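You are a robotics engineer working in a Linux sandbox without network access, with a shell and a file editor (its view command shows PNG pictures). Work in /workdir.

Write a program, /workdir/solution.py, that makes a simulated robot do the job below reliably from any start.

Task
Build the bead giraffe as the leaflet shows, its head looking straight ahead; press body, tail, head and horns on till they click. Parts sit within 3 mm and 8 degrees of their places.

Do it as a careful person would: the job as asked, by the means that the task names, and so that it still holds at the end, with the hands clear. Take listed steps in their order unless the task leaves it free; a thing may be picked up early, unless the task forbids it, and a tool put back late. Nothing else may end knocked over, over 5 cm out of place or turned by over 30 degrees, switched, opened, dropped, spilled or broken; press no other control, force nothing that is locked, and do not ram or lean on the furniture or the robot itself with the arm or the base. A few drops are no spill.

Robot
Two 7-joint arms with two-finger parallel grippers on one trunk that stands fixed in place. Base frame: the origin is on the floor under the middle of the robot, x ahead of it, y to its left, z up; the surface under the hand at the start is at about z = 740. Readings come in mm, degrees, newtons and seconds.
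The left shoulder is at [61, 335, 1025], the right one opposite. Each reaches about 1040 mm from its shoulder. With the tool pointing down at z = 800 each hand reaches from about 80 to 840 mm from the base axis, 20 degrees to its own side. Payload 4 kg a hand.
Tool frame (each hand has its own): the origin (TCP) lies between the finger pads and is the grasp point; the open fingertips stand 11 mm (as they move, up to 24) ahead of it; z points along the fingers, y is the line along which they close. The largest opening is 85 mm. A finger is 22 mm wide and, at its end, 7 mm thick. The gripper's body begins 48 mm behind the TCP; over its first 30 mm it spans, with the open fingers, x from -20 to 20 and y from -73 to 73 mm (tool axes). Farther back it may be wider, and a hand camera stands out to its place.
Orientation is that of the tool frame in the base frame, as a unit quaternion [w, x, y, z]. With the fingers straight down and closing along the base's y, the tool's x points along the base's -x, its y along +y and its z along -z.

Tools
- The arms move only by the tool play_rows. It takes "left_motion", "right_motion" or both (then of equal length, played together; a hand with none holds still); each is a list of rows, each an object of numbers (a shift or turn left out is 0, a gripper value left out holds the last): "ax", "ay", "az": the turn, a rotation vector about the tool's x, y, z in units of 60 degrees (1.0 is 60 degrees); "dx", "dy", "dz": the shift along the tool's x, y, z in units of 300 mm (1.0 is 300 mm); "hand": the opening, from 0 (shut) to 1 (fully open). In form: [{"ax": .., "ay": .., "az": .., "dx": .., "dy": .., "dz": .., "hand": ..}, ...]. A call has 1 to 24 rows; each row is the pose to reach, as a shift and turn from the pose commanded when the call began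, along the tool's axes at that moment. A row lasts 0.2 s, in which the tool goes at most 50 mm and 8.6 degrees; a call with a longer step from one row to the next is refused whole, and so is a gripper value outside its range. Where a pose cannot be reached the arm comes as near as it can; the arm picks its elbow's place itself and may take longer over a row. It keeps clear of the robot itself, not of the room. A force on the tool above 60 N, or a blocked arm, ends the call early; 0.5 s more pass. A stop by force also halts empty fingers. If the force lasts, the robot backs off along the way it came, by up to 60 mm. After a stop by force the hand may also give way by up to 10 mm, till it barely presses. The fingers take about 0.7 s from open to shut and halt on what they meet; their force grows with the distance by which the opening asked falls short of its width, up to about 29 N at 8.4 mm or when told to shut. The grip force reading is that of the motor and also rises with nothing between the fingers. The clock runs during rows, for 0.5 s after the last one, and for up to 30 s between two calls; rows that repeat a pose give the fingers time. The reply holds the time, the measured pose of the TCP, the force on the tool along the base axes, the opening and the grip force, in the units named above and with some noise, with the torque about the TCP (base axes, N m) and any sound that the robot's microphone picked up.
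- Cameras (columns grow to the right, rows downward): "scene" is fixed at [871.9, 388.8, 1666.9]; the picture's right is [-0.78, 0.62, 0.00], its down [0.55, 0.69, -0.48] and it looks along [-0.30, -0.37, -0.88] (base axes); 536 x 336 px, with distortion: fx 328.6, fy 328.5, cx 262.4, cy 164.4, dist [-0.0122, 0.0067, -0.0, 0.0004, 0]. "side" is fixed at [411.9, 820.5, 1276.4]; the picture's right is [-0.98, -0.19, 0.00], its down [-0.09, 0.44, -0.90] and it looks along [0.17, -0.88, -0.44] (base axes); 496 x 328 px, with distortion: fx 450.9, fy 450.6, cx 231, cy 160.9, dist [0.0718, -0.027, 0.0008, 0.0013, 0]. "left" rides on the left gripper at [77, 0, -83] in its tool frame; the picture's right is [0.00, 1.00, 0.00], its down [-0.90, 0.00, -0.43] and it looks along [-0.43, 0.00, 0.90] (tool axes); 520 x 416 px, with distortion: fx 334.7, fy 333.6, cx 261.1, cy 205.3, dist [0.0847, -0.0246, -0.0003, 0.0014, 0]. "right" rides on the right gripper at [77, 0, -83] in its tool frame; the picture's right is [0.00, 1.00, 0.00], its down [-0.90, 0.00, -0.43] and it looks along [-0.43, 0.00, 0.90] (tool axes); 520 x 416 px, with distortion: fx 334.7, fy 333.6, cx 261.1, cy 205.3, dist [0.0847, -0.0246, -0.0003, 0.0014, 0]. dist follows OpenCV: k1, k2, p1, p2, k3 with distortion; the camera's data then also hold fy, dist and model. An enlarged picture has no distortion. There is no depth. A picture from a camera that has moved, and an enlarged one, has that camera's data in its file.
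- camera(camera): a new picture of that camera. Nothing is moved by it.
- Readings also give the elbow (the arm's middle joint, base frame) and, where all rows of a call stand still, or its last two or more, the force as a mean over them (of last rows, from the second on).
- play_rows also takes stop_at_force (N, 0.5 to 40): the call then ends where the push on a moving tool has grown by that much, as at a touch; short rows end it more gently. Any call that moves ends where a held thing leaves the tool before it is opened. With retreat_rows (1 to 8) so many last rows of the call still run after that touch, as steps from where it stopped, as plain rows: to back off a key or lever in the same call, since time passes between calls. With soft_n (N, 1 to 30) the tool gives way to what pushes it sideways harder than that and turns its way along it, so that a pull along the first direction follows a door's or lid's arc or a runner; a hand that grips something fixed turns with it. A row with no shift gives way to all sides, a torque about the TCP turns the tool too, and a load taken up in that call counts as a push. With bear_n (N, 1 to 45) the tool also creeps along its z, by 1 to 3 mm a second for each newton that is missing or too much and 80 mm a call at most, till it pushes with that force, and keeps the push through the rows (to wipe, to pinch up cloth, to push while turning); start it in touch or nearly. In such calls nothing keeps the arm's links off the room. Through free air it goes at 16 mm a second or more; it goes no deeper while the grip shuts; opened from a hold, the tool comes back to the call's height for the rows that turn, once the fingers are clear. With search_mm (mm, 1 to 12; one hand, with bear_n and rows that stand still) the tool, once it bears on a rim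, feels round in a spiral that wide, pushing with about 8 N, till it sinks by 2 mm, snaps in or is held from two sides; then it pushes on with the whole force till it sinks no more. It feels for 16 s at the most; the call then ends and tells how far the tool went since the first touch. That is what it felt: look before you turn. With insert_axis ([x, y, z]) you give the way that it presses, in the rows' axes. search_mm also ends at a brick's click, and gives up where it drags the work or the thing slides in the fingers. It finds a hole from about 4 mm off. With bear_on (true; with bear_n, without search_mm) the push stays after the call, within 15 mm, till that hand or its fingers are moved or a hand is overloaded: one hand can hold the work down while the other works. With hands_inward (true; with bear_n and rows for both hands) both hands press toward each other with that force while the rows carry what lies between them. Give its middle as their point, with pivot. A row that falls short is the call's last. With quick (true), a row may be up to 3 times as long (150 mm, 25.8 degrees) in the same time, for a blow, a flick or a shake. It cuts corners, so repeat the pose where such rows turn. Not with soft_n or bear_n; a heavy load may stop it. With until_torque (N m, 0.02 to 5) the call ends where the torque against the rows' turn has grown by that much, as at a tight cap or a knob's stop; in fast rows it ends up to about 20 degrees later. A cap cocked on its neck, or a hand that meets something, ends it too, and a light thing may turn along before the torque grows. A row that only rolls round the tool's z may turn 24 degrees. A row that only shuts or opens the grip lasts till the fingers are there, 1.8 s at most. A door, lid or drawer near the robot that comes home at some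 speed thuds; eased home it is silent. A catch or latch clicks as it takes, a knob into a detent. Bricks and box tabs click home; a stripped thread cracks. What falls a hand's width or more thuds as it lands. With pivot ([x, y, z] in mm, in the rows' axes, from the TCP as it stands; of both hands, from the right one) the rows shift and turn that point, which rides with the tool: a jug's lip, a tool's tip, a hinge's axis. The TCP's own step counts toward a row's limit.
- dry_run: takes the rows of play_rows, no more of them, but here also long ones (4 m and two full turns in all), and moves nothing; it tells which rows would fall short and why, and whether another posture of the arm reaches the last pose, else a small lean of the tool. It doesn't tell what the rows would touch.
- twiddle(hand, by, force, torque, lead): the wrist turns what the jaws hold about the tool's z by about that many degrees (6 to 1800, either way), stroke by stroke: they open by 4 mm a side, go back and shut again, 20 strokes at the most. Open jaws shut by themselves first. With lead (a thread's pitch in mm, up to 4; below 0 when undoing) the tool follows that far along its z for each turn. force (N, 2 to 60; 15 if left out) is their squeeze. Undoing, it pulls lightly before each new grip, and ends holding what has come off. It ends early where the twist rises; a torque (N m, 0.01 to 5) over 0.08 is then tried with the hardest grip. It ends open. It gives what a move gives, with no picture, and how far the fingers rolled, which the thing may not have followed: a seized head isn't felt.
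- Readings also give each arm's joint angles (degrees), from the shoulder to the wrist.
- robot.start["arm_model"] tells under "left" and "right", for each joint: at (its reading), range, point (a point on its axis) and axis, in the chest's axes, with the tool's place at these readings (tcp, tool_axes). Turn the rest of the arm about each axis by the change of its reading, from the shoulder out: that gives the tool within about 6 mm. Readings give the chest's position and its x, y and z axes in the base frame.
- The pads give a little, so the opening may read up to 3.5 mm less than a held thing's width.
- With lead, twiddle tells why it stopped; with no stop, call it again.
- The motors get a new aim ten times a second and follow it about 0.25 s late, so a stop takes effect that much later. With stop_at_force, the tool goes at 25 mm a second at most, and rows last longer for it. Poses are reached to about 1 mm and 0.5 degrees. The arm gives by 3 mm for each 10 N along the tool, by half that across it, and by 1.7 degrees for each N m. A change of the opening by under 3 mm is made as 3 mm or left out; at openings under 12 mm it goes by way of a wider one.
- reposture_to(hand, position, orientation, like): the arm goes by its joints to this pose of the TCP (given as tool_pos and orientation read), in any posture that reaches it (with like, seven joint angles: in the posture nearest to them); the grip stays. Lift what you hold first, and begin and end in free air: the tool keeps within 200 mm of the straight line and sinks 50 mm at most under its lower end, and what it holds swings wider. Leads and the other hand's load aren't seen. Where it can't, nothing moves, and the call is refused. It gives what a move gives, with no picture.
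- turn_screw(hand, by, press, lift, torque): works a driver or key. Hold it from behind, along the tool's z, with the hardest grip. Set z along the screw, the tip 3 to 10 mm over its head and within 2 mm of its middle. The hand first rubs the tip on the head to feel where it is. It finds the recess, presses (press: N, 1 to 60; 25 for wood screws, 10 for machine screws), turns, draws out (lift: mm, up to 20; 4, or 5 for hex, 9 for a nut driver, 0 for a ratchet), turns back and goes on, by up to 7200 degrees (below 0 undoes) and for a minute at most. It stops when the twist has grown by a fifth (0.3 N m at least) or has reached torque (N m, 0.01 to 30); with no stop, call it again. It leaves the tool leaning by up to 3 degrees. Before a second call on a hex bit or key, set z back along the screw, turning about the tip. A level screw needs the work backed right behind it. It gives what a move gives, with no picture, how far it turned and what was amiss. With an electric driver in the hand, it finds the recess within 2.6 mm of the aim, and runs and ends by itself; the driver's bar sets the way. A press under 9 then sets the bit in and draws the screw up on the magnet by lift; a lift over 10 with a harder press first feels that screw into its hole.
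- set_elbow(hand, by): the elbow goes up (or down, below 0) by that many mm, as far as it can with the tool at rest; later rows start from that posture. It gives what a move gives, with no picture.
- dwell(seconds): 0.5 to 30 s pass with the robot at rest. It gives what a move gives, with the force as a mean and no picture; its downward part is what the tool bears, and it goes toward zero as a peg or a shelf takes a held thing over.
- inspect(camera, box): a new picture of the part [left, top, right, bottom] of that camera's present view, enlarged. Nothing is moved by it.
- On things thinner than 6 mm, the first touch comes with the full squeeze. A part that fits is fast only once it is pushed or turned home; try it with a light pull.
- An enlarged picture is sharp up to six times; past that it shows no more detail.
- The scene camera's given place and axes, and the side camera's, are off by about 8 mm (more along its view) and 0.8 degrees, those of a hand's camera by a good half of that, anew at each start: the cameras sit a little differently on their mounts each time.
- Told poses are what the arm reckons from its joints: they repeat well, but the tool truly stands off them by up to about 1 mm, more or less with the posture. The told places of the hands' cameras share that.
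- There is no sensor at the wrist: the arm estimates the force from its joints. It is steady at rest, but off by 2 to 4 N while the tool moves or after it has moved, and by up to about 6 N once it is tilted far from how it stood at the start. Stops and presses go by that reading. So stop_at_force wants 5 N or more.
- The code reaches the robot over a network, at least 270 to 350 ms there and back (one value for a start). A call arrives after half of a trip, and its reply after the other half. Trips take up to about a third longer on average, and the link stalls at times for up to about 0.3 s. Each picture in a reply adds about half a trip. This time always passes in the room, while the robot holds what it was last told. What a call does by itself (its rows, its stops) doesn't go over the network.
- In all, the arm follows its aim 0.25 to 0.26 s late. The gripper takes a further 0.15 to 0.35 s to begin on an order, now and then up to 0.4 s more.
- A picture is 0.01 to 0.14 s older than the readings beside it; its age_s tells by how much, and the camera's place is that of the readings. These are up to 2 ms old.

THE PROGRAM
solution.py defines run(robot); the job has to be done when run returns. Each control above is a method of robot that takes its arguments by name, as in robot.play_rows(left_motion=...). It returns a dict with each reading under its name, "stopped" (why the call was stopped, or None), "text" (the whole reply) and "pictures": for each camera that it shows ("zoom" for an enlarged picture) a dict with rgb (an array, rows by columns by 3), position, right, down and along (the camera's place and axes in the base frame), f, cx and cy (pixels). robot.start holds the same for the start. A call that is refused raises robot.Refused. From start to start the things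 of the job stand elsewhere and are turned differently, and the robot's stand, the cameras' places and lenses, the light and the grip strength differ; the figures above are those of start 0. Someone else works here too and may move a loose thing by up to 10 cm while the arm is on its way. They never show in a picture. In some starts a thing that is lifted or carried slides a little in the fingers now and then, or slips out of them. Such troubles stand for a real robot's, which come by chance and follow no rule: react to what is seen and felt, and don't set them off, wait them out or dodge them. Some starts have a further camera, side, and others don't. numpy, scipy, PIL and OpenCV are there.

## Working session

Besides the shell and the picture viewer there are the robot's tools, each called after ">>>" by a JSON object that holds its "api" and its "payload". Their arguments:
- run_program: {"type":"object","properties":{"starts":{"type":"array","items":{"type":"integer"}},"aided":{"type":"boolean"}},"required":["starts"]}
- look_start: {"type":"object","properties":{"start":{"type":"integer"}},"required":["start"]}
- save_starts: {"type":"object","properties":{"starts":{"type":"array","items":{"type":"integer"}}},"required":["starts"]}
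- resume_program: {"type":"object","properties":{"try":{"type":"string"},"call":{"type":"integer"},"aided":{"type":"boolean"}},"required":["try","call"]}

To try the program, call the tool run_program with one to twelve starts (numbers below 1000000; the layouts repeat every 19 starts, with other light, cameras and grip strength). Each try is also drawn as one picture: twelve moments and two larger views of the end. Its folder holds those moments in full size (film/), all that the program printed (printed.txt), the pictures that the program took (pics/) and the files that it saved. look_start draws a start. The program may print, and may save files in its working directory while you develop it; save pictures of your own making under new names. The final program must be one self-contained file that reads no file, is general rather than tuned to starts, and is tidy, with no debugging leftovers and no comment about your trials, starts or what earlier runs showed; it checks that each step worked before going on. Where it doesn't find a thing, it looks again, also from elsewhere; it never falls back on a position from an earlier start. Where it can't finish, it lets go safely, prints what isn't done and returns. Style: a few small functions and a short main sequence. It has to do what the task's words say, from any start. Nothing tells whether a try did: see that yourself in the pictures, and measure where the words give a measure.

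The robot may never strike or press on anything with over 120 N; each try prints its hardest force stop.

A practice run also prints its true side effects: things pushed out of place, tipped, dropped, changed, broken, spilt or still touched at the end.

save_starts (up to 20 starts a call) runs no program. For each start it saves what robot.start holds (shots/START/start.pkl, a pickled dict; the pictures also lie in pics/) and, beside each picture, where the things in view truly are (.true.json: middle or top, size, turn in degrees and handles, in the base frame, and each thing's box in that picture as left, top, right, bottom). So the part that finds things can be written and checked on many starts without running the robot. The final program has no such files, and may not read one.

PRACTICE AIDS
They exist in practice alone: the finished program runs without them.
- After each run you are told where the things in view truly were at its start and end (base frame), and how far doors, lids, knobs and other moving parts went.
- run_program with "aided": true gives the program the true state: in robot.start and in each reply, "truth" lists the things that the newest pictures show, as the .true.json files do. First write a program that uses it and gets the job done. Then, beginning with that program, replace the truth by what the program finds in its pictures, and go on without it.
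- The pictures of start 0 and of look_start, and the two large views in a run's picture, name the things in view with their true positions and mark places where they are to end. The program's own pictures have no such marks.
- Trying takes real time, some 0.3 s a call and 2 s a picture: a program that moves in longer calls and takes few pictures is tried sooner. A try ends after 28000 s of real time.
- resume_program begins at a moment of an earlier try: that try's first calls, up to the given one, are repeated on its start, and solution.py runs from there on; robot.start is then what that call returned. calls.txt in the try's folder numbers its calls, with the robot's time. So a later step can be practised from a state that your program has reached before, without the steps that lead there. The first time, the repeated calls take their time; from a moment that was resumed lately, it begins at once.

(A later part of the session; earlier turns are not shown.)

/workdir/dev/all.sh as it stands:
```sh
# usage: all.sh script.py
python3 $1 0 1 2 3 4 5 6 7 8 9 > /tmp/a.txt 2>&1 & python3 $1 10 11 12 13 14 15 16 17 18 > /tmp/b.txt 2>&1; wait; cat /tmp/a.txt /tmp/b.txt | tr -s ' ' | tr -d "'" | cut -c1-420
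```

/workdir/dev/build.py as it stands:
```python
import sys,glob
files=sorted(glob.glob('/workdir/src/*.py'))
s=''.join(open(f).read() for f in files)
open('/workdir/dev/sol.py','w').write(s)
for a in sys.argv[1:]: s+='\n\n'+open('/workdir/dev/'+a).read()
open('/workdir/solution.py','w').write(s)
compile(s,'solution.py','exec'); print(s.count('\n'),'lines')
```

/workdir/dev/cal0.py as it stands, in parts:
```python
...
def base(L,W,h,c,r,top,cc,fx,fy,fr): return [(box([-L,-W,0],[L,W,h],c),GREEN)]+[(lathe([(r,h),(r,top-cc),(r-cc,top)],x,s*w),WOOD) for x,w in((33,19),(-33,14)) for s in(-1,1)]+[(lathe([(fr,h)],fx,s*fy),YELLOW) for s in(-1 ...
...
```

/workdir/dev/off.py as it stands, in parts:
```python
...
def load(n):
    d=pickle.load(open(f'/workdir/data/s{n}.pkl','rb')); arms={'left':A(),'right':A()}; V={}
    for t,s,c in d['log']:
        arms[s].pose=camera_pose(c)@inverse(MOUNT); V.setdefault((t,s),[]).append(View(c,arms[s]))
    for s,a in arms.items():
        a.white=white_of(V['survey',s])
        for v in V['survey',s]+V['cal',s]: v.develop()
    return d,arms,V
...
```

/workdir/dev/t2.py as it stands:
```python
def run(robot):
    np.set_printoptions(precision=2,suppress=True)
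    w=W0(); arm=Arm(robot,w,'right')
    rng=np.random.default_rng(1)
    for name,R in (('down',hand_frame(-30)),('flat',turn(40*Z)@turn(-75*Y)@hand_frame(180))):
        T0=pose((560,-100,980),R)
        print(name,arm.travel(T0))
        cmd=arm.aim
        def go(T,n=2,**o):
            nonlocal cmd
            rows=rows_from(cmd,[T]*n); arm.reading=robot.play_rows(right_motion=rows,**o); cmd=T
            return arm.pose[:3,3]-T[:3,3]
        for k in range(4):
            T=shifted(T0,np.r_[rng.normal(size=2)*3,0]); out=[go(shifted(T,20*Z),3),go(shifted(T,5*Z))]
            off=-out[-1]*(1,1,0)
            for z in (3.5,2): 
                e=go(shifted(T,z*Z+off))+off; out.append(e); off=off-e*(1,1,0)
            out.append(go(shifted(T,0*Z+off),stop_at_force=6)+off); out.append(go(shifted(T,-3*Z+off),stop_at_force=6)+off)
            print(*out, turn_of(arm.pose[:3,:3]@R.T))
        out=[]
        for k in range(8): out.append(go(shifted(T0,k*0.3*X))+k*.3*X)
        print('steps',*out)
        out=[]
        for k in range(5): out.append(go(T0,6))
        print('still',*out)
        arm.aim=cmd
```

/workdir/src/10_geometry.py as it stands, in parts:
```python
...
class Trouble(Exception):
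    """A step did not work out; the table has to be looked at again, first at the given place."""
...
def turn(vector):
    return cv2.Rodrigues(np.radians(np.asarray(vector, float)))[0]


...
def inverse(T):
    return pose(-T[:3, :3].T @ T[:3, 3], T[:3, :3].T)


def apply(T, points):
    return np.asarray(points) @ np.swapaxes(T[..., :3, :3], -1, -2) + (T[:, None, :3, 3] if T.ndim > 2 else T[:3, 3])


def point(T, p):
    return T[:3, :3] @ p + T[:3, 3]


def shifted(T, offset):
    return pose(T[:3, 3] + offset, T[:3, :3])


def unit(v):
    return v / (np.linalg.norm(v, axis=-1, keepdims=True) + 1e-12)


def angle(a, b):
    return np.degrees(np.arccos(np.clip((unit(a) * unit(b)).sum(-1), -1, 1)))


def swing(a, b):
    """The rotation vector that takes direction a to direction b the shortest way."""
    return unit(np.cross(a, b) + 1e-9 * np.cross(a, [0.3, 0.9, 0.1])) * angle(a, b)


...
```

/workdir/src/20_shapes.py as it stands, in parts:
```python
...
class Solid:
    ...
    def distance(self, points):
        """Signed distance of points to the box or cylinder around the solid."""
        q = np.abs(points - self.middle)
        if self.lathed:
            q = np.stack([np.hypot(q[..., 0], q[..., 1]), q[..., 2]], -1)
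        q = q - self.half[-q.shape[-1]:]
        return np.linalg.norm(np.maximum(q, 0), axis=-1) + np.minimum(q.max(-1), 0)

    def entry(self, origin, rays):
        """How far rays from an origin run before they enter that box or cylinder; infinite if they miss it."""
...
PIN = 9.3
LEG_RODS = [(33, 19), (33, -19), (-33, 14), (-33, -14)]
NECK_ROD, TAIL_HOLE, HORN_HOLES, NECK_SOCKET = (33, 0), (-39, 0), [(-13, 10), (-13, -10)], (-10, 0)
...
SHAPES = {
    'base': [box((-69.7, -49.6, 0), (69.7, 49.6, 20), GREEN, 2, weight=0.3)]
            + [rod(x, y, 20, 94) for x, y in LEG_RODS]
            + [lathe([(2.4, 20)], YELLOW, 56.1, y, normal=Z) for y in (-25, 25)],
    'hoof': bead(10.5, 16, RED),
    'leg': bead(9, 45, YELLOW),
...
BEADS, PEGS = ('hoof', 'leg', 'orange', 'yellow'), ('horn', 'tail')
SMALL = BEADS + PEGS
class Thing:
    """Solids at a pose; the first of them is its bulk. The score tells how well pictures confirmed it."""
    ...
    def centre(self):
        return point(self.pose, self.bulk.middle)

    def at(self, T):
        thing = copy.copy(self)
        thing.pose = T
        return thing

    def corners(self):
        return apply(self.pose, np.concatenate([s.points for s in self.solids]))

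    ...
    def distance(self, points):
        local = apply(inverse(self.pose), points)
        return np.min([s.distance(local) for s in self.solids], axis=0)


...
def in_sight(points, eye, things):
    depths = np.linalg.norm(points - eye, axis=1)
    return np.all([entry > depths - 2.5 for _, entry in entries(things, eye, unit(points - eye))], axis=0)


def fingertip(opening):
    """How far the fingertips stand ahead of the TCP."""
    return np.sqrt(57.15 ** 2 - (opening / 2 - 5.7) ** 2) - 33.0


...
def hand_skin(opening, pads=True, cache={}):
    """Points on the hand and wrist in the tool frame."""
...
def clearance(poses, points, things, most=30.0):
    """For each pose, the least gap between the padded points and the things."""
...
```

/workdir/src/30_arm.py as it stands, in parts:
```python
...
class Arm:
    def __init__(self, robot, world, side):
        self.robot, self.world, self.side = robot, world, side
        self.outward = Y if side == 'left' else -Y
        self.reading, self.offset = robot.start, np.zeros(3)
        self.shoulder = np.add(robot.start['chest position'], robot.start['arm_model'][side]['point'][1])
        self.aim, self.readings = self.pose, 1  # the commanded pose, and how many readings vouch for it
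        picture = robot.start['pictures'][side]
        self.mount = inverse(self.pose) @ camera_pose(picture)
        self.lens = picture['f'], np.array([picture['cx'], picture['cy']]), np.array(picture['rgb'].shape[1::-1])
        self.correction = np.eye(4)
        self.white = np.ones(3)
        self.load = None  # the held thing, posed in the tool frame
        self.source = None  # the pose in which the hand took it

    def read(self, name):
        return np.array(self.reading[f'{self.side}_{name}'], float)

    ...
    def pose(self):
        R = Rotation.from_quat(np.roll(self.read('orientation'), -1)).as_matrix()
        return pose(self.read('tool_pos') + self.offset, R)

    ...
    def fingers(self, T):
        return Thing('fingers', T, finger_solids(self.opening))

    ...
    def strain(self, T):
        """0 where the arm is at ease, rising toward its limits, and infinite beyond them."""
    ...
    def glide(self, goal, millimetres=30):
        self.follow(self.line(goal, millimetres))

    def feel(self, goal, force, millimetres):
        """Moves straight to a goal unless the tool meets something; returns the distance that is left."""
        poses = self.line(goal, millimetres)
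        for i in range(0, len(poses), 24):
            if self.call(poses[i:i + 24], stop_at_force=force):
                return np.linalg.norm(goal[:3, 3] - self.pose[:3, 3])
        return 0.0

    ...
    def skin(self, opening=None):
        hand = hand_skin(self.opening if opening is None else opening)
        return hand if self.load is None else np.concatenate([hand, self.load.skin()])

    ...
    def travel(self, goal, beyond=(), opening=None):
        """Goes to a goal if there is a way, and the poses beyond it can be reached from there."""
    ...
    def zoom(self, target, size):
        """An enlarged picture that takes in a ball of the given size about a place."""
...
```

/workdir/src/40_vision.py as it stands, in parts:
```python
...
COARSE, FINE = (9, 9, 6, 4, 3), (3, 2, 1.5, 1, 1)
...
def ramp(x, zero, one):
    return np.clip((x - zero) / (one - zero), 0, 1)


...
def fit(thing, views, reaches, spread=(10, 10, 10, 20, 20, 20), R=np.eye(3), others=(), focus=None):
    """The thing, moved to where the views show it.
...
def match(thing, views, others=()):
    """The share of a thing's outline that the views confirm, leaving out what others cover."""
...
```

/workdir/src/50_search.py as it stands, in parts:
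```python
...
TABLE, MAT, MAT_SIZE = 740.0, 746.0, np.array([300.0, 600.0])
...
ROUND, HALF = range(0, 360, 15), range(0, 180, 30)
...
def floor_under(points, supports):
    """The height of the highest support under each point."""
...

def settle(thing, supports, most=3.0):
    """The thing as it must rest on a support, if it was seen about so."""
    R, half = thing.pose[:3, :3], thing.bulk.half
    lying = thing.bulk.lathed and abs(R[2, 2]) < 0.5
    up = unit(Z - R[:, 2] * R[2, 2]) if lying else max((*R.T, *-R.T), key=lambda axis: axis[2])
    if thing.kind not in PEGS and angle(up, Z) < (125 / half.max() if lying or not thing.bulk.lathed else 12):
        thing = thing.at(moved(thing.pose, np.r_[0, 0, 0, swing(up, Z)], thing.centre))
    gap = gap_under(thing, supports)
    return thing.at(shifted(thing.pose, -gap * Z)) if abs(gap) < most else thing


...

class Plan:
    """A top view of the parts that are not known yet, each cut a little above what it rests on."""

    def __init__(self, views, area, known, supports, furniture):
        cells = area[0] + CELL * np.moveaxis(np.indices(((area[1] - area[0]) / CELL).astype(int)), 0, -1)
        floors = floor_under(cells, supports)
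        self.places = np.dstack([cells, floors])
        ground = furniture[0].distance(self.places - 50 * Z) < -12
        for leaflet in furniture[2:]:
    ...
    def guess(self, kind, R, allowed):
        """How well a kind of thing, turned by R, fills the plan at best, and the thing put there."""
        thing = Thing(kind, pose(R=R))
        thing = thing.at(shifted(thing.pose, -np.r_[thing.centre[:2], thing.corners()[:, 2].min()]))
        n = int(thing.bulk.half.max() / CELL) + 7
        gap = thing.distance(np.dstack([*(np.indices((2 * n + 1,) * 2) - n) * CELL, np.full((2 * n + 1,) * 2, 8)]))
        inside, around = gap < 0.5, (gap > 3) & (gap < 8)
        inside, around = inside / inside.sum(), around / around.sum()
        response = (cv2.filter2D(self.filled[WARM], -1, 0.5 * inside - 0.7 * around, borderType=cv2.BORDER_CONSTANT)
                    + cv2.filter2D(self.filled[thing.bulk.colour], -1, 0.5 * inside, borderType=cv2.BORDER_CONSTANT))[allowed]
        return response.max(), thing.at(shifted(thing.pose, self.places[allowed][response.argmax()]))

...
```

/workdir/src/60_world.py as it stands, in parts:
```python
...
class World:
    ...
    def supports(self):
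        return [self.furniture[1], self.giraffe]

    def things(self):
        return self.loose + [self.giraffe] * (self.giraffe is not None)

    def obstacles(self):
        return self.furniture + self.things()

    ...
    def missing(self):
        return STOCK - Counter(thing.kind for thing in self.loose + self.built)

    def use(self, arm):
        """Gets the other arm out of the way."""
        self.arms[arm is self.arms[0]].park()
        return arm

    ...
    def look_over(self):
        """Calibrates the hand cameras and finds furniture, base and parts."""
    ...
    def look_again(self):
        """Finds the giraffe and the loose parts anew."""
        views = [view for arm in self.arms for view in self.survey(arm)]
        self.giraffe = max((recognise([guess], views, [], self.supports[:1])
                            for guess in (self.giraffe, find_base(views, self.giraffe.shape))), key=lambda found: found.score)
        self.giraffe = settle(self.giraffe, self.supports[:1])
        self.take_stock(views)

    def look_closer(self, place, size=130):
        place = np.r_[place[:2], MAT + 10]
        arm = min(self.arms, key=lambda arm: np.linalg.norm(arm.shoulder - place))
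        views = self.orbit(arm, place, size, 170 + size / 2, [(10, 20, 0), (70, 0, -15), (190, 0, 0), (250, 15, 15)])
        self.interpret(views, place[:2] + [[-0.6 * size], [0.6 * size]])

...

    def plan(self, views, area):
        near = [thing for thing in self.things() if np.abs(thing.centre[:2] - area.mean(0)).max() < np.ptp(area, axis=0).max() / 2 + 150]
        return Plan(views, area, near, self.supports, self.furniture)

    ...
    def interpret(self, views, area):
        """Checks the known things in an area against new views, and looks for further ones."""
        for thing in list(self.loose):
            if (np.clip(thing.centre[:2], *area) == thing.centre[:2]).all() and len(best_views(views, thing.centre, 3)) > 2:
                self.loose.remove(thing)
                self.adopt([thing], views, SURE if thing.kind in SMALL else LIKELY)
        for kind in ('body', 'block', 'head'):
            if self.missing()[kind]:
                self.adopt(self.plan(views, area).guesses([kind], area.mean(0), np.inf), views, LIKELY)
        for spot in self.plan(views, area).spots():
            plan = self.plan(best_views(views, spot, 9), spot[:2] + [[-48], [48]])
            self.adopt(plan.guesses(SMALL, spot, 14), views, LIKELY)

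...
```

```bash
cd /workdir; cat > src/70_plan.py <<'E'
# ---------------------------------------------------------------- choosing grasps

# A step puts a part's origin at a seat on the base. The part first meets its mates, the rod tips
# or the hole, when it is higher by entry. Parts that click are pressed at a point of their own.
Step = namedtuple('Step', 'kind seat mates entry press', defaults=(None,))
HEAD_SEAT = np.subtract(NECK_ROD, NECK_SOCKET)
STEPS = [
    *(Step('hoof', (x, y, 20), [(x, y, 94)], 74) for x, y in LEG_RODS),
    *(Step('leg', (x, y, 36), [(x, y, 94)], 58) for x, y in LEG_RODS),
    Step('body', (0, 0, 81), [(x, y, 94) for x, y in LEG_RODS], 13, (-5, 0, 36)),
    Step('tail', (*TAIL_HOLE, 117), [(*TAIL_HOLE, 117)], PIN, (0, 0, 28.7)),
    *(Step(kind, (*NECK_ROD, 117 + 16 * i), [(*NECK_ROD, 226)], 109 - 16 * i) for i, kind in enumerate(('orange', 'yellow') * 3)),
    Step('head', (*HEAD_SEAT, 213), [(*NECK_ROD, 226)], 13, (*NECK_SOCKET, 28)),
    *(Step('horn', (*HEAD_SEAT + xy, 241), [(*HEAD_SEAT + xy, 241)], PIN, (0, 0, 22.8)) for xy in HORN_HOLES),
]

# Where a part can be pinched: the middle, the line of closing, the width there, and how little it is liked.
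PINCHES = {
    'base': [((33, 0, 45), Y, 44, 0), ((-33, 0, 45), Y, 34, 0)],
    'hoof': [((0, 0, 8), Y, 21, 0), ((0, 0, 11.5), Y, 21, 0.5), ((0, 0, 8), Z, 16, 1)],
    'leg': [((0, 0, 30), Y, 18, 0), ((0, 0, 21), Y, 18, 0.2), ((0, 0, 38), Y, 18, 0.3), ((0, 0, 22.5), Z, 45, 1)],
    'orange': [((0, 0, 8), Y, 24, 0), ((0, 0, 11.5), Y, 24, 0.5), ((0, 0, 8), Z, 16, 1)],
    'body': [((-15, 0, 20), Y, 54, 0), ((-28, 0, 20), Y, 54, 0.4), ((-10, 0, 18), Z, 36, 0)]
            + [((*NECK_ROD, z), X, 6, z / 100) for z in (52, 66, 85, 110)],
    'head': [((-4, 0, 15), Y, 35.4, 0), ((8, 0, 15), Y, 35.4, 0.4), ((0, 0, 14), Z, 28, 0)],
    'horn': [((0, 0, 16), Y, 12.2, 0), ((0, 0, 6.7), Z, 32, 1)],
    'tail': [((0, 0, 19.7), Y, 18, 0), ((0, 0, 9.7), Z, 38, 1)],
}
PINCHES['yellow'] = PINCHES['orange']

# How a part is set down: upright if that can be done, else on a side from which it can be raised.
STANCES = {'base': [0 * X], 'body': [0 * X, 90 * X, -90 * X], 'head': [0 * X, 90 * Y], 'horn': [90 * Y], 'tail': [78 * Y],
           **dict.fromkeys(BEADS, [0 * X, 90 * Y])}
SPINS = np.array([pose(R=turn(heading * Z)) for heading in ROUND])
PLAY, HOVER = 7, 55

Grip = namedtuple('Grip', 'pose width')
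Move = namedtuple('Move', 'cost arm part grip take put')


def grips(kind):
    """The hand's poses in a part's frame, their widths and their costs."""
    found = []
    for middle, across, width, cost in PINCHES[kind]:
        start = np.c_[np.cross(across, -Z), across, -Z] if across is not Z else np.c_[Y, Z, X]
        spins = [0] if kind in SMALL else [0, 180]
        pitches = [0] if kind in SMALL and across is Z else range(-180, 180, 10)
        for spin, pitch, aside, (depth, shallow) in itertools.product(spins, pitches, (0, -6, 6), ((8, 0), (4.5, 0.1), (2.8, 0.8))):
            T = pose(middle, start @ turn(spin * Z) @ turn(pitch * Y)) @ pose((aside, 0, depth - fingertip(width)))
            found.append((T, width, cost + shallow + abs(aside) / 25))
    return map(np.array, zip(*found))


def likenesses(part, flipped):
    """The changes of a part's frame after which it looks the same."""
    if part.kind not in SMALL:
        return np.eye(4)[None]
    flip = pose(2 * part.bulk.middle, turn(180 * X))
    return np.concatenate([SPINS, flip @ SPINS]) if flipped and part.kind in BEADS else SPINS


def effort(world, arm, poses, widths):
    """What hand poses cost the arm; infinite where it cannot take them or the fingertips would meet the table."""
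    lean = angle(poses[..., :3, 2], -Z)
    cost = arm.strain(poses) + arm.strain(poses + pose(45 * Z) - pose()) + np.where(lean < 100, 0.3 * (lean / 45) ** 2, np.inf)
    for barred in arm.barred:
        cost[np.abs(poses - barred)[..., :3, :].reshape(*cost.shape, 12) @ np.tile((1, 1, 1, 0.02), 3) < 1.2] = np.inf
    free = np.isfinite(cost)
    widths = np.broadcast_to(widths, cost.shape)[free]
    for x, y in itertools.product((-11, 11), (-1, 1)):
        corner = np.stack([np.full(len(widths), x), y * (widths / 2 + 9), fingertip(widths), np.ones(len(widths))], -1)
        corner = (poses[free] @ corner[..., None])[:, :3, 0]
        cost[free] += np.where(corner[:, 2] > floor_under(corner, world.supports[:1]) + 1.2, 0, np.inf)
    return cost


def crowding(world, poses, width, things):
    """What nearness to things costs for hands that go through rows of poses."""
    points = hand_skin(width + PLAY)
    gaps = clearance(poses, points, things + world.furniture[2:], 8).reshape(len(poses), -1).min(1)
    floors = clearance(poses[:, 0], points, world.furniture[:2], 2)
    return np.where((gaps > 0.5) & (floors > 0.8), 2 * ramp(gaps, 8, 0) ** 2, np.inf)


def way_in(poses):
    """The poses through which a hand takes or leaves a thing on the table."""
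    return np.stack([poses, poses @ pose(-25 * Z), poses @ pose(-HOVER * Z), poses + pose(30 * Z) - pose()], 1)


def way_on(world, step, poses):
    """The poses through which a hand puts a part on, given those in which the part would be home."""
    heights = (0 if step.press else step.entry - 14, step.entry, step.entry + 25)
    return np.stack([poses + pose(height * world.giraffe.pose[:3, 2]) - pose() for height in heights], 1)


def ranked(costs, poses, further, count=24):
    """The best poses with their costs, once the further cost of the most promising ones is added."""
    order = [i for i in np.argsort(costs)[:count] if np.isfinite(costs[i])]
    totals = costs[order] + further(poses[order]) if order else []
    return sorted(((total, poses[i]) for total, i in zip(totals, order) if np.isfinite(total)), key=lambda pair: pair[0])


def cheapest(world, part, placings, liking=lambda arm, poses: 0):
    """The best move that takes a part up and puts it down in one of the ways that placings ranks."""
    poses, widths, costs = grips(part.kind)
    others, alone = [thing for thing in world.things() if thing is not part], [part.at(pose())]
    takes = part.pose @ likenesses(part, True)[:, None] @ poses
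    best = Move(np.inf, *[None] * 5)
    for arm in sorted(world.arms, key=lambda arm: np.linalg.norm(arm.shoulder - part.centre)):
        efforts = effort(world, arm, takes, widths) + costs + liking(arm, poses)
        for i in np.argsort(efforts.min(0)):
            if efforts[:, i].min() >= best.cost:
                break
            grip = Grip(poses[i], widths[i])
            if clearance(grip.pose, hand_skin(grip.width + 3), alone, 2)[0] < 0.3:
                continue
            puts = placings(arm, grip, best.cost - efforts[:, i].min())
            found = puts and ranked(efforts[:, i], takes[:, i], lambda T: crowding(world, way_in(T), grip.width, others))
            if found and found[0][0] + puts[0][0] < best.cost:
                best = Move(found[0][0] + puts[0][0], arm, part, grip, found[0][1], puts[0][1])
    return best


def mountings(world, arm, step, part, grip, budget=np.inf):
    """The hand's poses in which a part, gripped so, would be home."""
    poses = world.giraffe.pose @ pose(step.seat) @ likenesses(part, False) @ grip.pose
    others = [thing for thing in world.things() if thing is not part]
    costs = effort(world, arm, poses + pose(step.entry * Z) - pose(), grip.width)
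    return ranked(np.where(costs < budget, costs, np.inf), poses,
                  lambda T: crowding(world, way_on(world, step, T), grip.width, others))


def plan_mount(world, step, part):
    def poor_view(arm, poses):
        slant = angle(apply(poses, arm.mount[None, :3, 3])[:, 0], Z)
        return 3 * ramp(slant, 30, 15) + 3 * ramp(slant, 60, 90)

    return cheapest(world, part, lambda arm, grip, budget: mountings(world, arm, step, part, grip, budget), poor_view)


def free_places(world, part, stance):
    """Poses in which a part can be set down on a level floor with room around it, and their costs."""
    spots = np.stack(np.meshgrid(np.arange(380, 740, 20.0), np.arange(-400, 401, 20.0), TABLE), -1).reshape(-1, 3)
    spots[:, 2] = floor_under(spots, world.supports[:1])
    headings = SPINS[:1] if part.kind in BEADS and not stance.any() else SPINS
    model = resting(part, turn(stance))
    poses = (np.array([pose(spot) for spot in spots])[:, None] @ headings).reshape(-1, 4, 4)
    moved_by = np.linalg.norm(poses[:, :3, 3] - part.centre, axis=1)
    if part.kind == 'base':
        costs = moved_by / 60 + angle(poses[:, :3, 0], part.pose[:3, 0]) / 45
    else:
        costs = moved_by / 400 + ramp(poses[:, 0, 3], 560, 760) + (poses[:, :3, :3] @ model.pose[:3, 2])[:, 0] / 2
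    keep = np.argsort(costs)[:4000]
    poses, costs = poses[keep], costs[keep]
    rim = apply(poses, model.skin(25)[:, :3] * (1, 1, 0) + 6 * unit(model.skin(25)[:, :3] * (1, 1, 0)))
    level = (floor_under(rim, world.supports[:1]) == poses[:, 2:3, 3]).all(1) & (world.furniture[0].distance(rim - 70 * Z).max(1) < -40)
    poses, costs = poses[level] @ model.pose, costs[level]
    others = [thing for thing in world.things() if thing is not part] + world.furniture[2:]
    gaps = clearance(poses, part.at(pose()).skin(22), others, 45)
    costs = costs + np.where(gaps > 8, 2 * ramp(gaps, 45, 5) ** 2, np.inf)
    keep = np.argsort(costs)[:60]
    return poses[keep], costs[keep]


def plan_shift(world, part):
    """The best move that sets a part down at a free place, as nearly upright as can be."""
    others = [thing for thing in world.things() if thing is not part]
    for stance in STANCES[part.kind]:
        places, costs = free_places(world, part, stance)
        goals = (places[:, None] @ likenesses(part, False)).reshape(-1, 4, 4)
        costs = np.repeat(costs, len(goals) // max(len(costs), 1))

        def placings(arm, grip, budget):
            totals = costs + effort(world, arm, goals @ grip.pose, grip.width)
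            return ranked(np.where(totals < budget, totals, np.inf), goals @ grip.pose,
                          lambda T: crowding(world, way_in(T), grip.width, others), 8)

        move = cheapest(world, part, placings)
        if move.arm:
            return move


E
cat > src/80_skills.py <<'E'
# ---------------------------------------------------------------- handling parts

ON_TABLE = (8, 8, 0.02, 0.02, 0.02, 15)
NUDGES = [(0, 0), (0.8, 0), (-0.8, 0), (0, 0), (1.6, 0), (-1.6, 0), (0, 0.9), (0, -0.9)]


def upright(part):
    return abs(part.pose[2, 2]) > 0.9999 if part.kind in BEADS else part.pose[2, 2] > 0.9999


def span(thing):
    return 2 * np.linalg.norm(thing.corners() - thing.centre, axis=1).max()


def pick(world, move):
    """Checks from close by where the part is, grips it and lifts it."""
    arm, grip = world.use(move.arm), move.grip
    part, around = move.part.at(move.take @ inverse(grip.pose)), world.around(move.part)
    room = clearance(move.take, hand_skin(grip.width + PLAY), around, 9)[0]
    arm.barred.append(move.take)
    if not arm.travel(move.take @ pose(-HOVER * Z), [move.take], grip.width + PLAY + 2 * max(room - 4, 0)):
        raise Trouble(f'no way to the {part.kind}')
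    view = arm.zoom(part.centre, span(part) + 25)
    seen = fit(part, [view], (6, 4, *FINE), ON_TABLE, others=[view.fingers, *around])
    if match(seen, [view], around) < 0.35 or np.linalg.norm(seen.centre - part.centre) > 6:
        arm.barred.pop()
        raise Trouble(f'the {part.kind} is not where it was', part.centre)
    take = seen.pose @ grip.pose
    arm.glide(take @ pose(-24 * Z))
    if arm.feel(take, 8, 4) > 2:
        arm.glide(take @ pose(-HOVER * Z))
        raise Trouble(f'the fingers met something near the {part.kind}', part.centre)
    arm.grip(0)
    if not -5 < arm.opening - grip.width < 2:
        arm.grip(grip.width + PLAY + 4)
        arm.glide(take @ pose(-HOVER * Z))
        raise Trouble(f'the {part.kind} was missed', part.centre)
    arm.barred.pop()
    miss = (inverse(arm.pose) @ take)[:3, 3] * (1, 0, 1)
    arm.load, arm.source = part.at(pose(miss) @ inverse(grip.pose)), take
    world.remove(move.part)
    arm.glide(shifted(take, 25 * Z), 10)


def let_go(arm):
    arm.load = None
    arm.grip(arm.opening + PLAY + 3)


def set_down(world, arm, put):
    """Lowers the held part at a pose of the hand until it stands, and leaves it there."""
    if not arm.travel(shifted(put, 25 * Z), [put]):
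        arm.barred.append(put)
        raise Trouble(f'no way to set the {arm.load.kind} down')
    arm.glide(shifted(put, 10 * Z), 10)
    arm.feel(shifted(put, -1 * Z), 6, 1.5)
    part = arm.held(arm.pose)
    let_go(arm)
    world.add(part)
    arm.glide(arm.aim @ pose(-HOVER * Z), 15)


def shift(world, move):
    pick(world, move)
    set_down(world, move.arm, move.put)


def seating(world, arm, step, near):
    """The hand's pose near a given one in which the held part would be home."""
    goal = world.giraffe.pose @ pose(step.seat)
    if arm.load.kind in SMALL:
        held = (near @ arm.load.pose)[:3, :3]
        goal[:3, :3] = turn(swing(held[:, 2], goal[:3, 2])) @ held
    return goal @ inverse(arm.load.pose)


def raised(world, T, height):
    return shifted(T, height * world.giraffe.pose[:3, 2])


def lookout(world, arm, step, home):
    """A pose above the seat from which the camera sees the part's mates past part and fingers."""
    mates = apply(world.giraffe.pose, step.mates)
    points = np.concatenate([mates + 6 * axis for axis in (X, Y, -X, -Y, 0 * Z)])
    away = unit((mates.mean(0) - point(home, arm.mount[:3, 3])) * (1, 1, 0))
    poses = [shifted(raised(world, home, step.entry + up), back * away)
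             for up, back in sorted(itertools.product((22, 32, 45), (0, 12, 25, 40, 60, 80)), key=sum)]
    poses = [T for T in poses if np.isfinite(arm.strain(T)) and clearance(T, arm.skin(), world.obstacles())[0] > 5] or poses
    return max(poses, key=lambda T: in_sight(points, point(T, arm.mount[:3, 3]), [arm.held(T), arm.fingers(T)]).sum())


def sight(world, arm, step):
    """Measures, with the same camera, how the part lies in the hand and where its mates are."""
    held, mates = arm.held(arm.pose), apply(world.giraffe.pose, step.mates)
    close = arm.zoom(held.centre, span(held) + 15)
    held = fit(held, [close], (6, 4, *FINE), (0.5, 0.5, 1.5, 1, 3, 1), arm.pose[:3, :3], [close.fingers, world.giraffe])
    arm.load = held.at(inverse(arm.pose) @ held.pose)
    wide, hiding = arm.zoom(mates.mean(0) - 25 * Z, 170), [close.fingers, held]
    giraffe = fit(world.giraffe, [wide], COARSE + FINE[:3], (8, 8, 0.1, 0.02, 0.02, 8), others=hiding + world.around(world.giraffe))
    if match(giraffe, [wide], hiding) < 0.25:
        raise Trouble('the giraffe is not where it was')
    near = arm.zoom(apply(giraffe.pose, step.mates).mean(0), 50 + np.ptp(mates, axis=0).max())
    world.giraffe = fit(giraffe, [near], FINE, (2, 2, 0.02, 0.02, 0.02, 0.5), others=hiding, focus=np.array(step.mates))


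def engage(world, arm, step):
    """Lowers the held part onto its rods or into its hole; returns the hand's pose for the part being home."""
    grip = Grip(inverse(arm.load.pose), arm.opening + 2)
    for _, home in mountings(world, arm, step, arm.load, grip)[:4]:
        if arm.travel(lookout(world, arm, step, home), [raised(world, home, step.entry - 9)]):
            break
        arm.barred.append(raised(world, home, step.entry))
    else:
        raise Trouble(f'no way to bring the {step.kind} to its place')
    for along, across in NUDGES:
        if not along:
            arm.glide(lookout(world, arm, step, home), 15)
            sight(world, arm, step)
        ahead = unit(np.cross(home[:3, 1], Z))
        home = seating(world, arm, step, home)
        aim = shifted(home, along * ahead + across * home[:3, 1])
        arm.glide(raised(world, aim, step.entry + 20), 15)
        arm.glide(raised(world, aim, step.entry + 4), 8)
        if arm.feel(raised(world, aim, step.entry - 6), 6, 1) < 2.5:
            return aim
        arm.glide(raised(world, aim, step.entry + 20), 10)
    raise Trouble(f'the {step.kind} would not go on', world.giraffe.centre)


def lowest_release(world, arm, step, home):
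    heights = np.arange(step.entry - 8, 0.5, -2.0)
    gaps = clearance([raised(world, home, height) for height in heights], hand_skin(arm.opening + PLAY + 3), world.obstacles(), 5)
    return heights[max(np.minimum.accumulate(gaps > 2).sum() - 1, 0)]


def mount(world, step, move):
    arm = move.arm
    pick(world, move)
    home = engage(world, arm, step)
    arm.feel(raised(world, home, 0 if step.press else lowest_release(world, arm, step, home)), 12, 2 if step.press else 5)
    away = lookout(world, arm, step, home)
    let_go(arm)
    world.attach(step)
    arm.glide(raised(world, home, step.entry + 25), 15)
    arm.glide(away)


E
cat > src/90_main.py <<'E'
# ---------------------------------------------------------------- the job

def next_move(world, step):
    """The move that mounts a part for this step; parts are stood up or freed first where need be."""
    for attempt in range(8):
        parts = [thing for thing in world.loose if thing.kind == step.kind]
        if not parts:
            raise Trouble(f'no {step.kind} is in sight')
        parts.sort(key=lambda part: (not upright(part), np.linalg.norm(part.centre - world.giraffe.centre)))
        for part in parts:
            if part.kind in PEGS or upright(part):
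                move = plan_mount(world, step, part)
                if move.cost < 4 + 3 * attempt:
                    return move
        neighbours = sorted((thing for thing in world.loose if thing.kind != 'block' and thing not in parts),
                            key=lambda thing: parts[0].distance(thing.skin()[:, :3]).min())
        move = next(filter(None, (plan_shift(world, part) for part in parts + neighbours[:3])), None)
        if not move:
            break
        shift(world, move)
    raise Trouble(f'no grasp was found for a {step.kind}')


def recover(world, trouble):
    """Puts back what a hand still holds, and looks at what may have changed."""
    for arm in world.arms:
        if arm.load and arm.opening > 2:
            set_down(world, arm, arm.source)
        arm.load = None
    if trouble.place is not None:
        world.look_closer(trouble.place, 260)
    if trouble.place is None or world.missing():
        world.look_again()


def do_step(world, step):
    mount(world, step, next_move(world, step))


def run(robot):
    world = World(robot)
    world.look_over()
    for step in STEPS:
        do_step(world, step)
E
python3 - <<'E'
s=open('/workdir/src/30_arm.py').read()
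s=s.replace("        self.source = None  # the pose in which the hand took it\n","        self.source = None  # the pose in which the hand took it\n        self.barred = []  # poses that did not work\n")
open('/workdir/src/30_arm.py','w').write(s)
s=open('/workdir/src/60_world.py').read()
s=s.replace('''    def use(self, arm):''','''    def remove(self, thing):
        if thing is self.giraffe:
            self.giraffe = None
        else:
            self.loose.remove(thing)

    def add(self, thing):
        if thing.kind == 'base':
            self.giraffe = settle(thing, self.supports[:1], 8)
        else:
            self.loose.append(settle(thing, self.supports, 8))

    def attach(self, step):
        self.built.append(step)
        self.giraffe = Thing('base', self.giraffe.pose, self.giraffe.shape + [solid.shifted(step.seat) for solid in SHAPES[step.kind]])

    def use(self, arm):''')
open('/workdir/src/60_world.py','w').write(s)
s=open('/workdir/src/50_search.py').read()
s=s.replace('''        thing = Thing(kind, pose(R=R))
        thing = thing.at(shifted(thing.pose, -np.r_[thing.centre[:2], thing.corners()[:, 2].min()]))
''','''        thing = resting(Thing(kind, pose()), R)
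''').replace('''def settle(''','''def resting(thing, R):
    """The thing turned by R, standing at the origin."""
    thing = thing.at(pose(R=R))
    return thing.at(pose(-np.r_[thing.centre[:2], thing.corners()[:, 2].min()], R))


def settle(''')
s=s.replace("class Plan:","class Footprints:")
open('/workdir/src/50_search.py','w').write(s)
s=open('/workdir/src/60_world.py').read()
s=s.replace("return Plan(","return Footprints(").replace("def plan(self","def footprints(self").replace("self.plan(","self.footprints(").replace("plan = self.","prints = self.").replace("plan.guesses","prints.guesses")
open('/workdir/src/60_world.py','w').write(s)
E
python3 dev/build.py; cd dev; cat > o12.py <<'E'
from off import *
class FakeRobot:
    def __init__(s,start): s.start=start
def real_world(n):
    d=pickle.load(open(f'/workdir/data/s{n}.pkl','rb')); w=World(FakeRobot(d['start']))
    w.furniture,w.giraffe,w.loose=pickle.load(open(f'/workdir/data/w{n}.pkl','rb')); return w
def desc(m):
    if not m or not m.arm: return 'NONE'
    G=m.grip.pose; mid=point(G,[0,0,fingertip(m.grip.width)])
    return f"{m.arm.side[0]} c{m.cost:.1f} w{m.grip.width:.0f} lean{angle(m.take[:3,2],-Z):.0f}/{angle(m.put[:3,2],-Z):.0f} b{angle(point(G,m.arm.mount[:3,3]),Z):.0f}"
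if __name__=='__main__':
  for n in map(int,sys.argv[1:]):
    w=real_world(n); out=[]; t0=time.time(); V=len(sys.argv)==2
    if not upright(w.giraffe):
        m=plan_shift(w,w.giraffe); out.append('base '+desc(m))
        if m: g=w.giraffe.at(m.put@inverse(m.grip.pose)); out[-1]+=f' by {np.linalg.norm(g.centre-w.giraffe.centre):.0f} {angle(g.pose[:3,0],w.giraffe.pose[:3,0]):.0f}'; w.giraffe=g
    import sol
    def fake_shift(world,m):
        out.append(f'SHIFT {m.part.kind} {desc(m)}'); world.remove(m.part); world.add(m.part.at(m.put@inverse(m.grip.pose)))
    sol.shift=fake_shift
    for step in STEPS:
        t=time.time()
        try:
            m=next_move(w,step); w.remove(m.part)
            if V or m.cost>2: out.append(f'{step.kind} {desc(m)} t{time.time()-t:.0f}')
        except Trouble as e: out.append('TROUBLE '+str(e))
        w.attach(step)
    print(n,'t%.0f'%(time.time()-t0),*out,sep='\n' if V else ' | ')
E
time python3 o12.py 0
```

```text
1406 lines
0
t7
hoof r c0.1 w21 lean0/0 b35 t0
hoof l c0.1 w21 lean0/0 b35 t0
hoof l c0.1 w21 lean0/0 b35 t0
hoof r c0.1 w21 lean0/0 b35 t0
leg l c0.0 w18 lean0/0 b31 t0
leg l c0.0 w18 lean0/0 b31 t0
leg l c0.0 w18 lean0/0 b31 t0
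leg l c0.0 w18 lean0/0 b31 t0
SHIFT body l c1.7 w6 lean40/50 b13
body l c0.1 w54 lean20/20 b55 t2
tail r c1.1 w18 lean11/70 b29 t0
orange r c0.1 w24 lean0/0 b35 t0
yellow r c0.1 w24 lean10/10 b44 t0
orange r c0.1 w24 lean0/0 b35 t0
yellow r c0.1 w24 lean0/0 b35 t0
SHIFT orange l c0.2 w24 lean13/10 b26
orange r c0.1 w24 lean0/0 b35 t0
yellow r c0.1 w24 lean0/0 b35 t0
head r c0.0 w35 lean0/0 b36 t0
horn r c2.4 w12 lean5/90 b47 t0
TROUBLE no grasp was found for a horn
real	0m7.965s
user	0m7.232s
sys	0m0.292s
```

```bash
cd /workdir/dev; time bash all.sh o12.py
```

```text
0 | t7 | SHIFT body l c1.7 w6 lean40/50 b13 | SHIFT orange l c0.2 w24 lean13/10 b26 | horn r c2.4 w12 lean5/90 b47 t0 | TROUBLE no grasp was found for a horn
1 | t10 | base r c0.9 w34 lean4/0 b37 by 38 4 | SHIFT body r c1.3 w6 lean40/50 b66 | SHIFT horn r c0.4 w12 lean3/0 b49 | SHIFT horn r c-0.4 w12 lean0/0 b48 | SHIFT horn r c-0.4 w12 lean0/0 b48 | SHIFT horn r c-0.4 w12 lean0/0 b48 | SHIFT horn r c-0.4 w12 lean0/0 b48 | SHIFT horn r c-0.4 w12 lean0/0 b48 | SHIFT horn r c-0.4 w12 lean0/0 b48 | SHIFT horn r c-0.4 w12 lean0/0 b48 | TROUBLE no grasp was found for a horn
2 | t14 | SHIFT leg l c1.9 w18 lean24/70 b29 | SHIFT body l c1.9 w6 lean30/60 b75 | SHIFT yellow r c0.2 w24 lean12/10 b45 | SHIFT orange l c0.2 w24 lean13/10 b25 | SHIFT yellow r c0.4 w24 lean20/20 b145 | SHIFT yellow l c1.7 w24 lean70/20 b55 | horn r c2.4 w12 lean7/90 b46 t1 | SHIFT horn r c1.4 w32 lean6/0 b87 | horn r c2.1 w12 lean0/90 b46 t2
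3 | t32 | SHIFT leg l c2.9 w18 lean32/0 b44 | SHIFT leg r c1.0 w18 lean50/40 b67 | SHIFT body r c1.9 w6 lean40/50 b66 | SHIFT yellow l c0.8 w24 lean21/10 b43 | horn r c2.7 w12 lean8/80 b39 t0
4 | t176 | base l c1.0 w44 lean3/0 b17 by 43 9 | SHIFT leg r c4.9 w18 lean70/70 b28 | SHIFT body l c1.9 w6 lean50/40 b58 | SHIFT horn r c-0.3 w12 lean1/0 b48 | SHIFT horn r c-0.4 w12 lean0/0 b48 | SHIFT horn r c-0.4 w12 lean0/0 b48 | SHIFT horn r c-0.4 w12 lean0/0 b48 | SHIFT horn r c-0.4 w12 lean0/0 b48 | SHIFT horn r c-0.4 w12 lean0/0 b48 | SHIFT horn r c-0.4 w12 lean0/0 b48 | SHIFT horn r c-0.4 w12 lean0/0 b48 | T
5 | t6 | base l c0.5 w34 lean4/0 b37 by 18 0 | SHIFT body r c1.6 w6 lean30/60 b19 | SHIFT head r c0.3 w35 lean5/0 b33 | horn r c2.2 w12 lean6/90 b46 t0 | SHIFT horn r c0.9 w32 lean1/0 b87 | horn r c2.1 w12 lean0/90 b48 t1
6 | t62 | SHIFT hoof l c-0.3 w21 lean11/0 b124 | SHIFT hoof l c-0.5 w21 lean0/0 b125 | SHIFT hoof l c-0.5 w21 lean0/0 b125 | SHIFT hoof l c-0.5 w21 lean0/0 b125 | SHIFT hoof l c-0.5 w21 lean0/0 b125 | SHIFT hoof l c-0.5 w21 lean0/0 b125 | SHIFT hoof l c-0.5 w21 lean0/0 b125 | SHIFT hoof l c-0.5 w21 lean0/0 b125 | TROUBLE no grasp was found for a hoof | TROUBLE no leg is in sight | SHIFT body l c0.5 w36 lean30/30 b82 
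7 | t15 | SHIFT body l c2.2 w6 lean60/30 b51 | SHIFT leg l c2.2 w18 lean30/60 b20 | SHIFT head r c1.6 w35 lean40/40 b70 | horn r c2.3 w12 lean4/90 b46 t0 | SHIFT horn r c3.2 w32 lean15/0 b87
8 | t43 | SHIFT hoof l c-0.3 w21 lean5/0 b124 | SHIFT hoof l c-0.5 w21 lean0/0 b125 | SHIFT hoof l c-0.5 w21 lean0/0 b125 | SHIFT hoof l c-0.5 w21 lean0/0 b125 | SHIFT hoof l c-0.5 w21 lean0/0 b125 | SHIFT hoof l c-0.5 w21 lean0/0 b125 | SHIFT hoof l c-0.5 w21 lean0/0 b125 | SHIFT hoof l c-0.5 w21 lean0/0 b125 | TROUBLE no grasp was found for a hoof | SHIFT leg l c2.4 w18 lean24/70 b29 | SHIFT body l c1.9 w6 lean40/5
9 | t5 | SHIFT body l c2.4 w6 lean0/90 b36 | horn r c2.3 w12 lean7/90 b47 t0 | horn r c2.3 w12 lean3/90 b47 t0
10 | t9 | TROUBLE no leg is in sight | SHIFT body l c0.7 w36 lean10/10 b82 | SHIFT body r c1.2 w6 lean50/40 b11 | SHIFT orange l c1.8 w24 lean29/60 b20 | SHIFT head r c1.0 w35 lean30/30 b9 | horn r c2.2 w12 lean6/90 b46 t1 | TROUBLE no grasp was found for a horn
11 | t105 | base l c1.4 w44 lean17/20 b2 by 69 4 | SHIFT hoof l c-0.5 w21 lean3/0 b125 | SHIFT hoof l c-0.5 w21 lean0/0 b125 | SHIFT hoof l c-0.5 w21 lean0/0 b125 | SHIFT hoof l c-0.5 w21 lean0/0 b125 | SHIFT hoof l c-0.5 w21 lean0/0 b125 | SHIFT hoof l c-0.5 w21 lean0/0 b125 | SHIFT hoof l c-0.5 w21 lean0/0 b125 | SHIFT hoof l c-0.5 w21 lean0/0 b125 | TROUBLE no grasp was found for a hoof | SHIFT leg l c4.6 w18 lean
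12 | t5 | base r c1.6 w44 lean3/0 b37 by 67 9 | SHIFT body r c3.5 w6 lean10/100 b40 | horn r c2.1 w12 lean1/90 b48 t0
13 | t43 | SHIFT hoof l c-0.4 w21 lean5/0 b124 | SHIFT hoof l c-0.5 w21 lean0/0 b125 | SHIFT hoof l c-0.5 w21 lean0/0 b125 | SHIFT hoof l c-0.5 w21 lean0/0 b125 | SHIFT hoof l c-0.5 w21 lean0/0 b125 | SHIFT hoof l c-0.5 w21 lean0/0 b125 | SHIFT hoof l c-0.5 w21 lean0/0 b125 | SHIFT hoof l c-0.5 w21 lean0/0 b125 | TROUBLE no grasp was found for a hoof | SHIFT horn r c4.3 w32 lean3/0 b87 | SHIFT horn r c0.3 w12 lean4/0
14 | t4 | SHIFT hoof r c0.2 w21 lean16/10 b26 | SHIFT body l c1.6 w6 lean36/40 b58 | horn r c2.4 w12 lean2/90 b46 t0 | TROUBLE no horn is in sight
15 | t7 | SHIFT body l c0.1 w36 lean0/0 b81 | SHIFT body r c1.2 w6 lean50/40 b58 | SHIFT orange r c0.2 w24 lean13/10 b25
16 | t20 | SHIFT hoof r c0.2 w21 lean19/10 b27 | SHIFT leg l c3.5 w18 lean23/80 b34 | SHIFT orange l c0.2 w24 lean16/10 b25 | horn r c2.2 w12 lean2/90 b45 t1 | SHIFT horn r c1.8 w12 lean4/0 b49 | horn r c2.6 w12 lean10/80 b38 t2
17 | t10 | SHIFT hoof l c0.2 w21 lean14/10 b45 | TROUBLE no leg is in sight | SHIFT body r c3.0 w6 lean50/40 b43 | SHIFT orange r c-0.4 w24 lean7/0 b125 | SHIFT orange l c1.9 w24 lean50/40 b72 | horn r c2.9 w12 lean1/90 b46 t0 | horn r c2.8 w12 lean4/90 b47 t0
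18 | t4 | SHIFT body r c2.2 w6 lean20/70 b25 | SHIFT orange r c0.2 w24 lean16/10 b44 | TROUBLE no orange is in sight | horn r c2.7 w12 lean6/90 b48 t0 | horn r c2.7 w12 lean1/90 b46 t0
real	6m11.372s
user	9m27.339s
sys	0m1.611s
```

```bash
cd /workdir; python3 - <<'E'
s=open('src/70_plan.py').read()
s=s.replace("((0, 0, 11.5), Y, 21, 0.5), ","((0, 0, 11), Y, 21, 0.4), ((0, 0, 13), Y, 21, 1), ")
s=s.replace("(poses[:, :3, :3] @ model.pose[:3, 2])[:, 0] / 2","(1 + (poses[:, :3, :3] @ model.pose[:3, 2])[:, 0]) / 4")
s=s.replace("poses, costs = poses[level] @ model.pose, costs[level]","poses, costs = poses[level] @ shifted(model.pose, 1.5 * Z), costs[level]")
open('src/70_plan.py','w').write(s)
s=open('src/80_skills.py').read()
s=s.replace("arm.feel(shifted(put, -1 * Z), 6, 1.5)","arm.feel(shifted(put, -2.5 * Z), 6, 1.5)")
open('src/80_skills.py','w').write(s)
s=open('src/90_main.py').read()
a=s.index("        neighbours = sorted("); b=s.index("    raise Trouble(f'no grasp")
s=s[:a]+'''        move = next(filter(None, (plan_shift(world, part) for part in parts)), None)
        if not move or move.cost > 3:
            near = [thing for thing in world.around(parts[0]) if thing.kind not in ('base', 'block')
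                    and parts[0].distance(thing.skin()[:, :3]).min() < 35]
            move = min(filter(None, [move] + [plan_shift(world, thing) for thing in near]), key=lambda move: move.cost, default=None)
        if not move:
            break
        shift(world, move)
'''+s[b:]
s=s.replace("range(8)","range(5)")
s=s.replace('''def do_step(''','''def steps(world):
    """The leaflet's steps; of the horns, the one farther from the arm that fetches them comes first."""
    yield from STEPS[:-2]
    horns = [thing.centre for thing in world.loose if thing.kind == 'horn'] or [world.giraffe.centre]
    shoulder = min((arm.shoulder for arm in world.arms), key=lambda shoulder: np.linalg.norm(shoulder - np.mean(horns, 0)))
    yield from sorted(STEPS[-2:], key=lambda step: -np.linalg.norm(point(world.giraffe.pose, step.seat) - shoulder))


def do_step(''').replace("    for step in STEPS:\n        do_step","    for step in steps(world):\n        do_step")
open('src/90_main.py','w').write(s)
E
python3 dev/build.py; cd dev; sed -i 's/for step in STEPS:/for step in steps(w):/; s/m.cost>2:/m.cost>3:/' o12.py; sed -i 's/cut -c1-420/cut -c1-520/' all.sh; time bash all.sh o12.py
```

```text
1416 lines
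0 | t7 | SHIFT body l c1.9 w6 lean40/50 b13 | SHIFT orange l c0.5 w24 lean13/10 b26 | TROUBLE no grasp was found for a horn
1 | t8 | base r c0.9 w34 lean4/0 b37 by 37 4 | SHIFT body r c1.6 w6 lean40/50 b66 | SHIFT horn r c0.9 w12 lean3/0 b49 | SHIFT horn r c0.1 w12 lean0/0 b48 | SHIFT horn r c0.1 w12 lean0/0 b48 | SHIFT horn r c0.1 w12 lean0/0 b48 | SHIFT horn r c0.1 w12 lean0/0 b48 | TROUBLE no grasp was found for a horn
2 | t14 | SHIFT leg l c2.1 w18 lean24/70 b29 | SHIFT body l c2.2 w6 lean30/60 b75 | SHIFT yellow r c0.4 w24 lean12/10 b45 | SHIFT orange r c0.5 w24 lean13/10 b26 | SHIFT yellow r c0.9 w24 lean20/20 b145 | SHIFT yellow l c1.5 w24 lean40/50 b12 | SHIFT horn r c1.9 w32 lean6/0 b87
3 | t35 | SHIFT body r c2.1 w6 lean40/50 b66 | SHIFT leg l c2.1 w18 lean40/70 b27 | SHIFT yellow l c1.0 w24 lean21/10 b43
4 | t106 | base l c1.0 w44 lean3/0 b17 by 43 9 | SHIFT body l c2.2 w6 lean50/40 b58 | SHIFT horn r c0.2 w12 lean1/0 b48 | TROUBLE no grasp was found for a tail | SHIFT orange r c0.4 w24 lean12/10 b45 | TROUBLE no grasp was found for a horn
5 | t6 | base l c0.5 w34 lean4/0 b37 by 18 0 | SHIFT body r c1.8 w6 lean30/60 b19 | SHIFT head r c0.6 w35 lean5/0 b33 | SHIFT horn r c1.4 w32 lean1/0 b87
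6 | t10 | SHIFT hoof l c2.4 w21 lean60/30 b64 | TROUBLE no leg is in sight | SHIFT body l c0.9 w36 lean30/30 b82 | SHIFT body l c1.5 w6 lean50/40 b58 | TROUBLE no head is in sight | SHIFT horn r c2.3 w32 lean8/0 b87 | TROUBLE no grasp was found for a horn
7 | t17 | SHIFT body l c2.4 w6 lean60/30 b51 | SHIFT leg l c2.4 w18 lean30/60 b20 | SHIFT head r c1.8 w35 lean40/40 b70 | SHIFT horn r c3.7 w32 lean15/0 b87
8 | t16 | SHIFT hoof r c2.3 w21 lean60/30 b64 | SHIFT leg l c2.7 w18 lean24/70 b29 | SHIFT body l c2.1 w6 lean40/50 b66 | SHIFT yellow r c0.5 w24 lean15/10 b25 | TROUBLE no horn is in sight
9 | t5 | SHIFT body l c2.7 w6 lean0/90 b36
10 | t10 | TROUBLE no leg is in sight | SHIFT body l c1.2 w36 lean10/10 b82 | SHIFT body r c1.4 w6 lean50/40 b11 | SHIFT orange l c2.1 w24 lean29/60 b20 | SHIFT head r c1.3 w35 lean30/30 b9 | TROUBLE no grasp was found for a horn
11 | t66 | base l c1.4 w44 lean17/20 b2 by 69 4 | SHIFT hoof r c2.2 w21 lean30/60 b22 | SHIFT body r c2.1 w6 lean50/40 b54 | SHIFT orange l c0.5 w24 lean18/10 b44
12 | t6 | base r c1.6 w44 lean3/0 b37 by 67 9 | SHIFT head r c0.9 w35 lean10/10 b26 | SHIFT body r c3.6 w6 lean10/100 b39
13 | t12 | SHIFT hoof r c2.3 w21 lean60/30 b64 | SHIFT horn r c4.8 w32 lean3/0 b87 | SHIFT horn r c0.8 w12 lean4/0 b121
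14 | t4 | SHIFT hoof r c0.5 w21 lean16/10 b26 | SHIFT body l c1.9 w6 lean36/40 b58 | TROUBLE no horn is in sight
15 | t7 | SHIFT body l c0.6 w36 lean0/0 b81 | SHIFT body r c1.5 w6 lean50/40 b58 | SHIFT orange r c0.5 w24 lean13/10 b25
16 | t19 | SHIFT hoof r c0.5 w21 lean19/10 b27 | SHIFT leg l c3.7 w18 lean23/80 b34 | SHIFT orange l c0.4 w24 lean16/10 b25 | SHIFT horn r c2.0 w12 lean16/10 b135
17 | t8 | SHIFT hoof l c0.5 w21 lean14/10 b26 | TROUBLE no leg is in sight | SHIFT head r c0.7 w35 lean10/10 b42 | SHIFT body r c3.3 w6 lean50/40 b43 | SHIFT orange l c2.3 w24 lean31/60 b21
18 | t4 | SHIFT body r c2.5 w6 lean20/70 b25 | SHIFT orange r c0.5 w24 lean16/10 b44 | TROUBLE no orange is in sight
real	3m45.609s
user	5m52.578s
sys	0m1.297s
```

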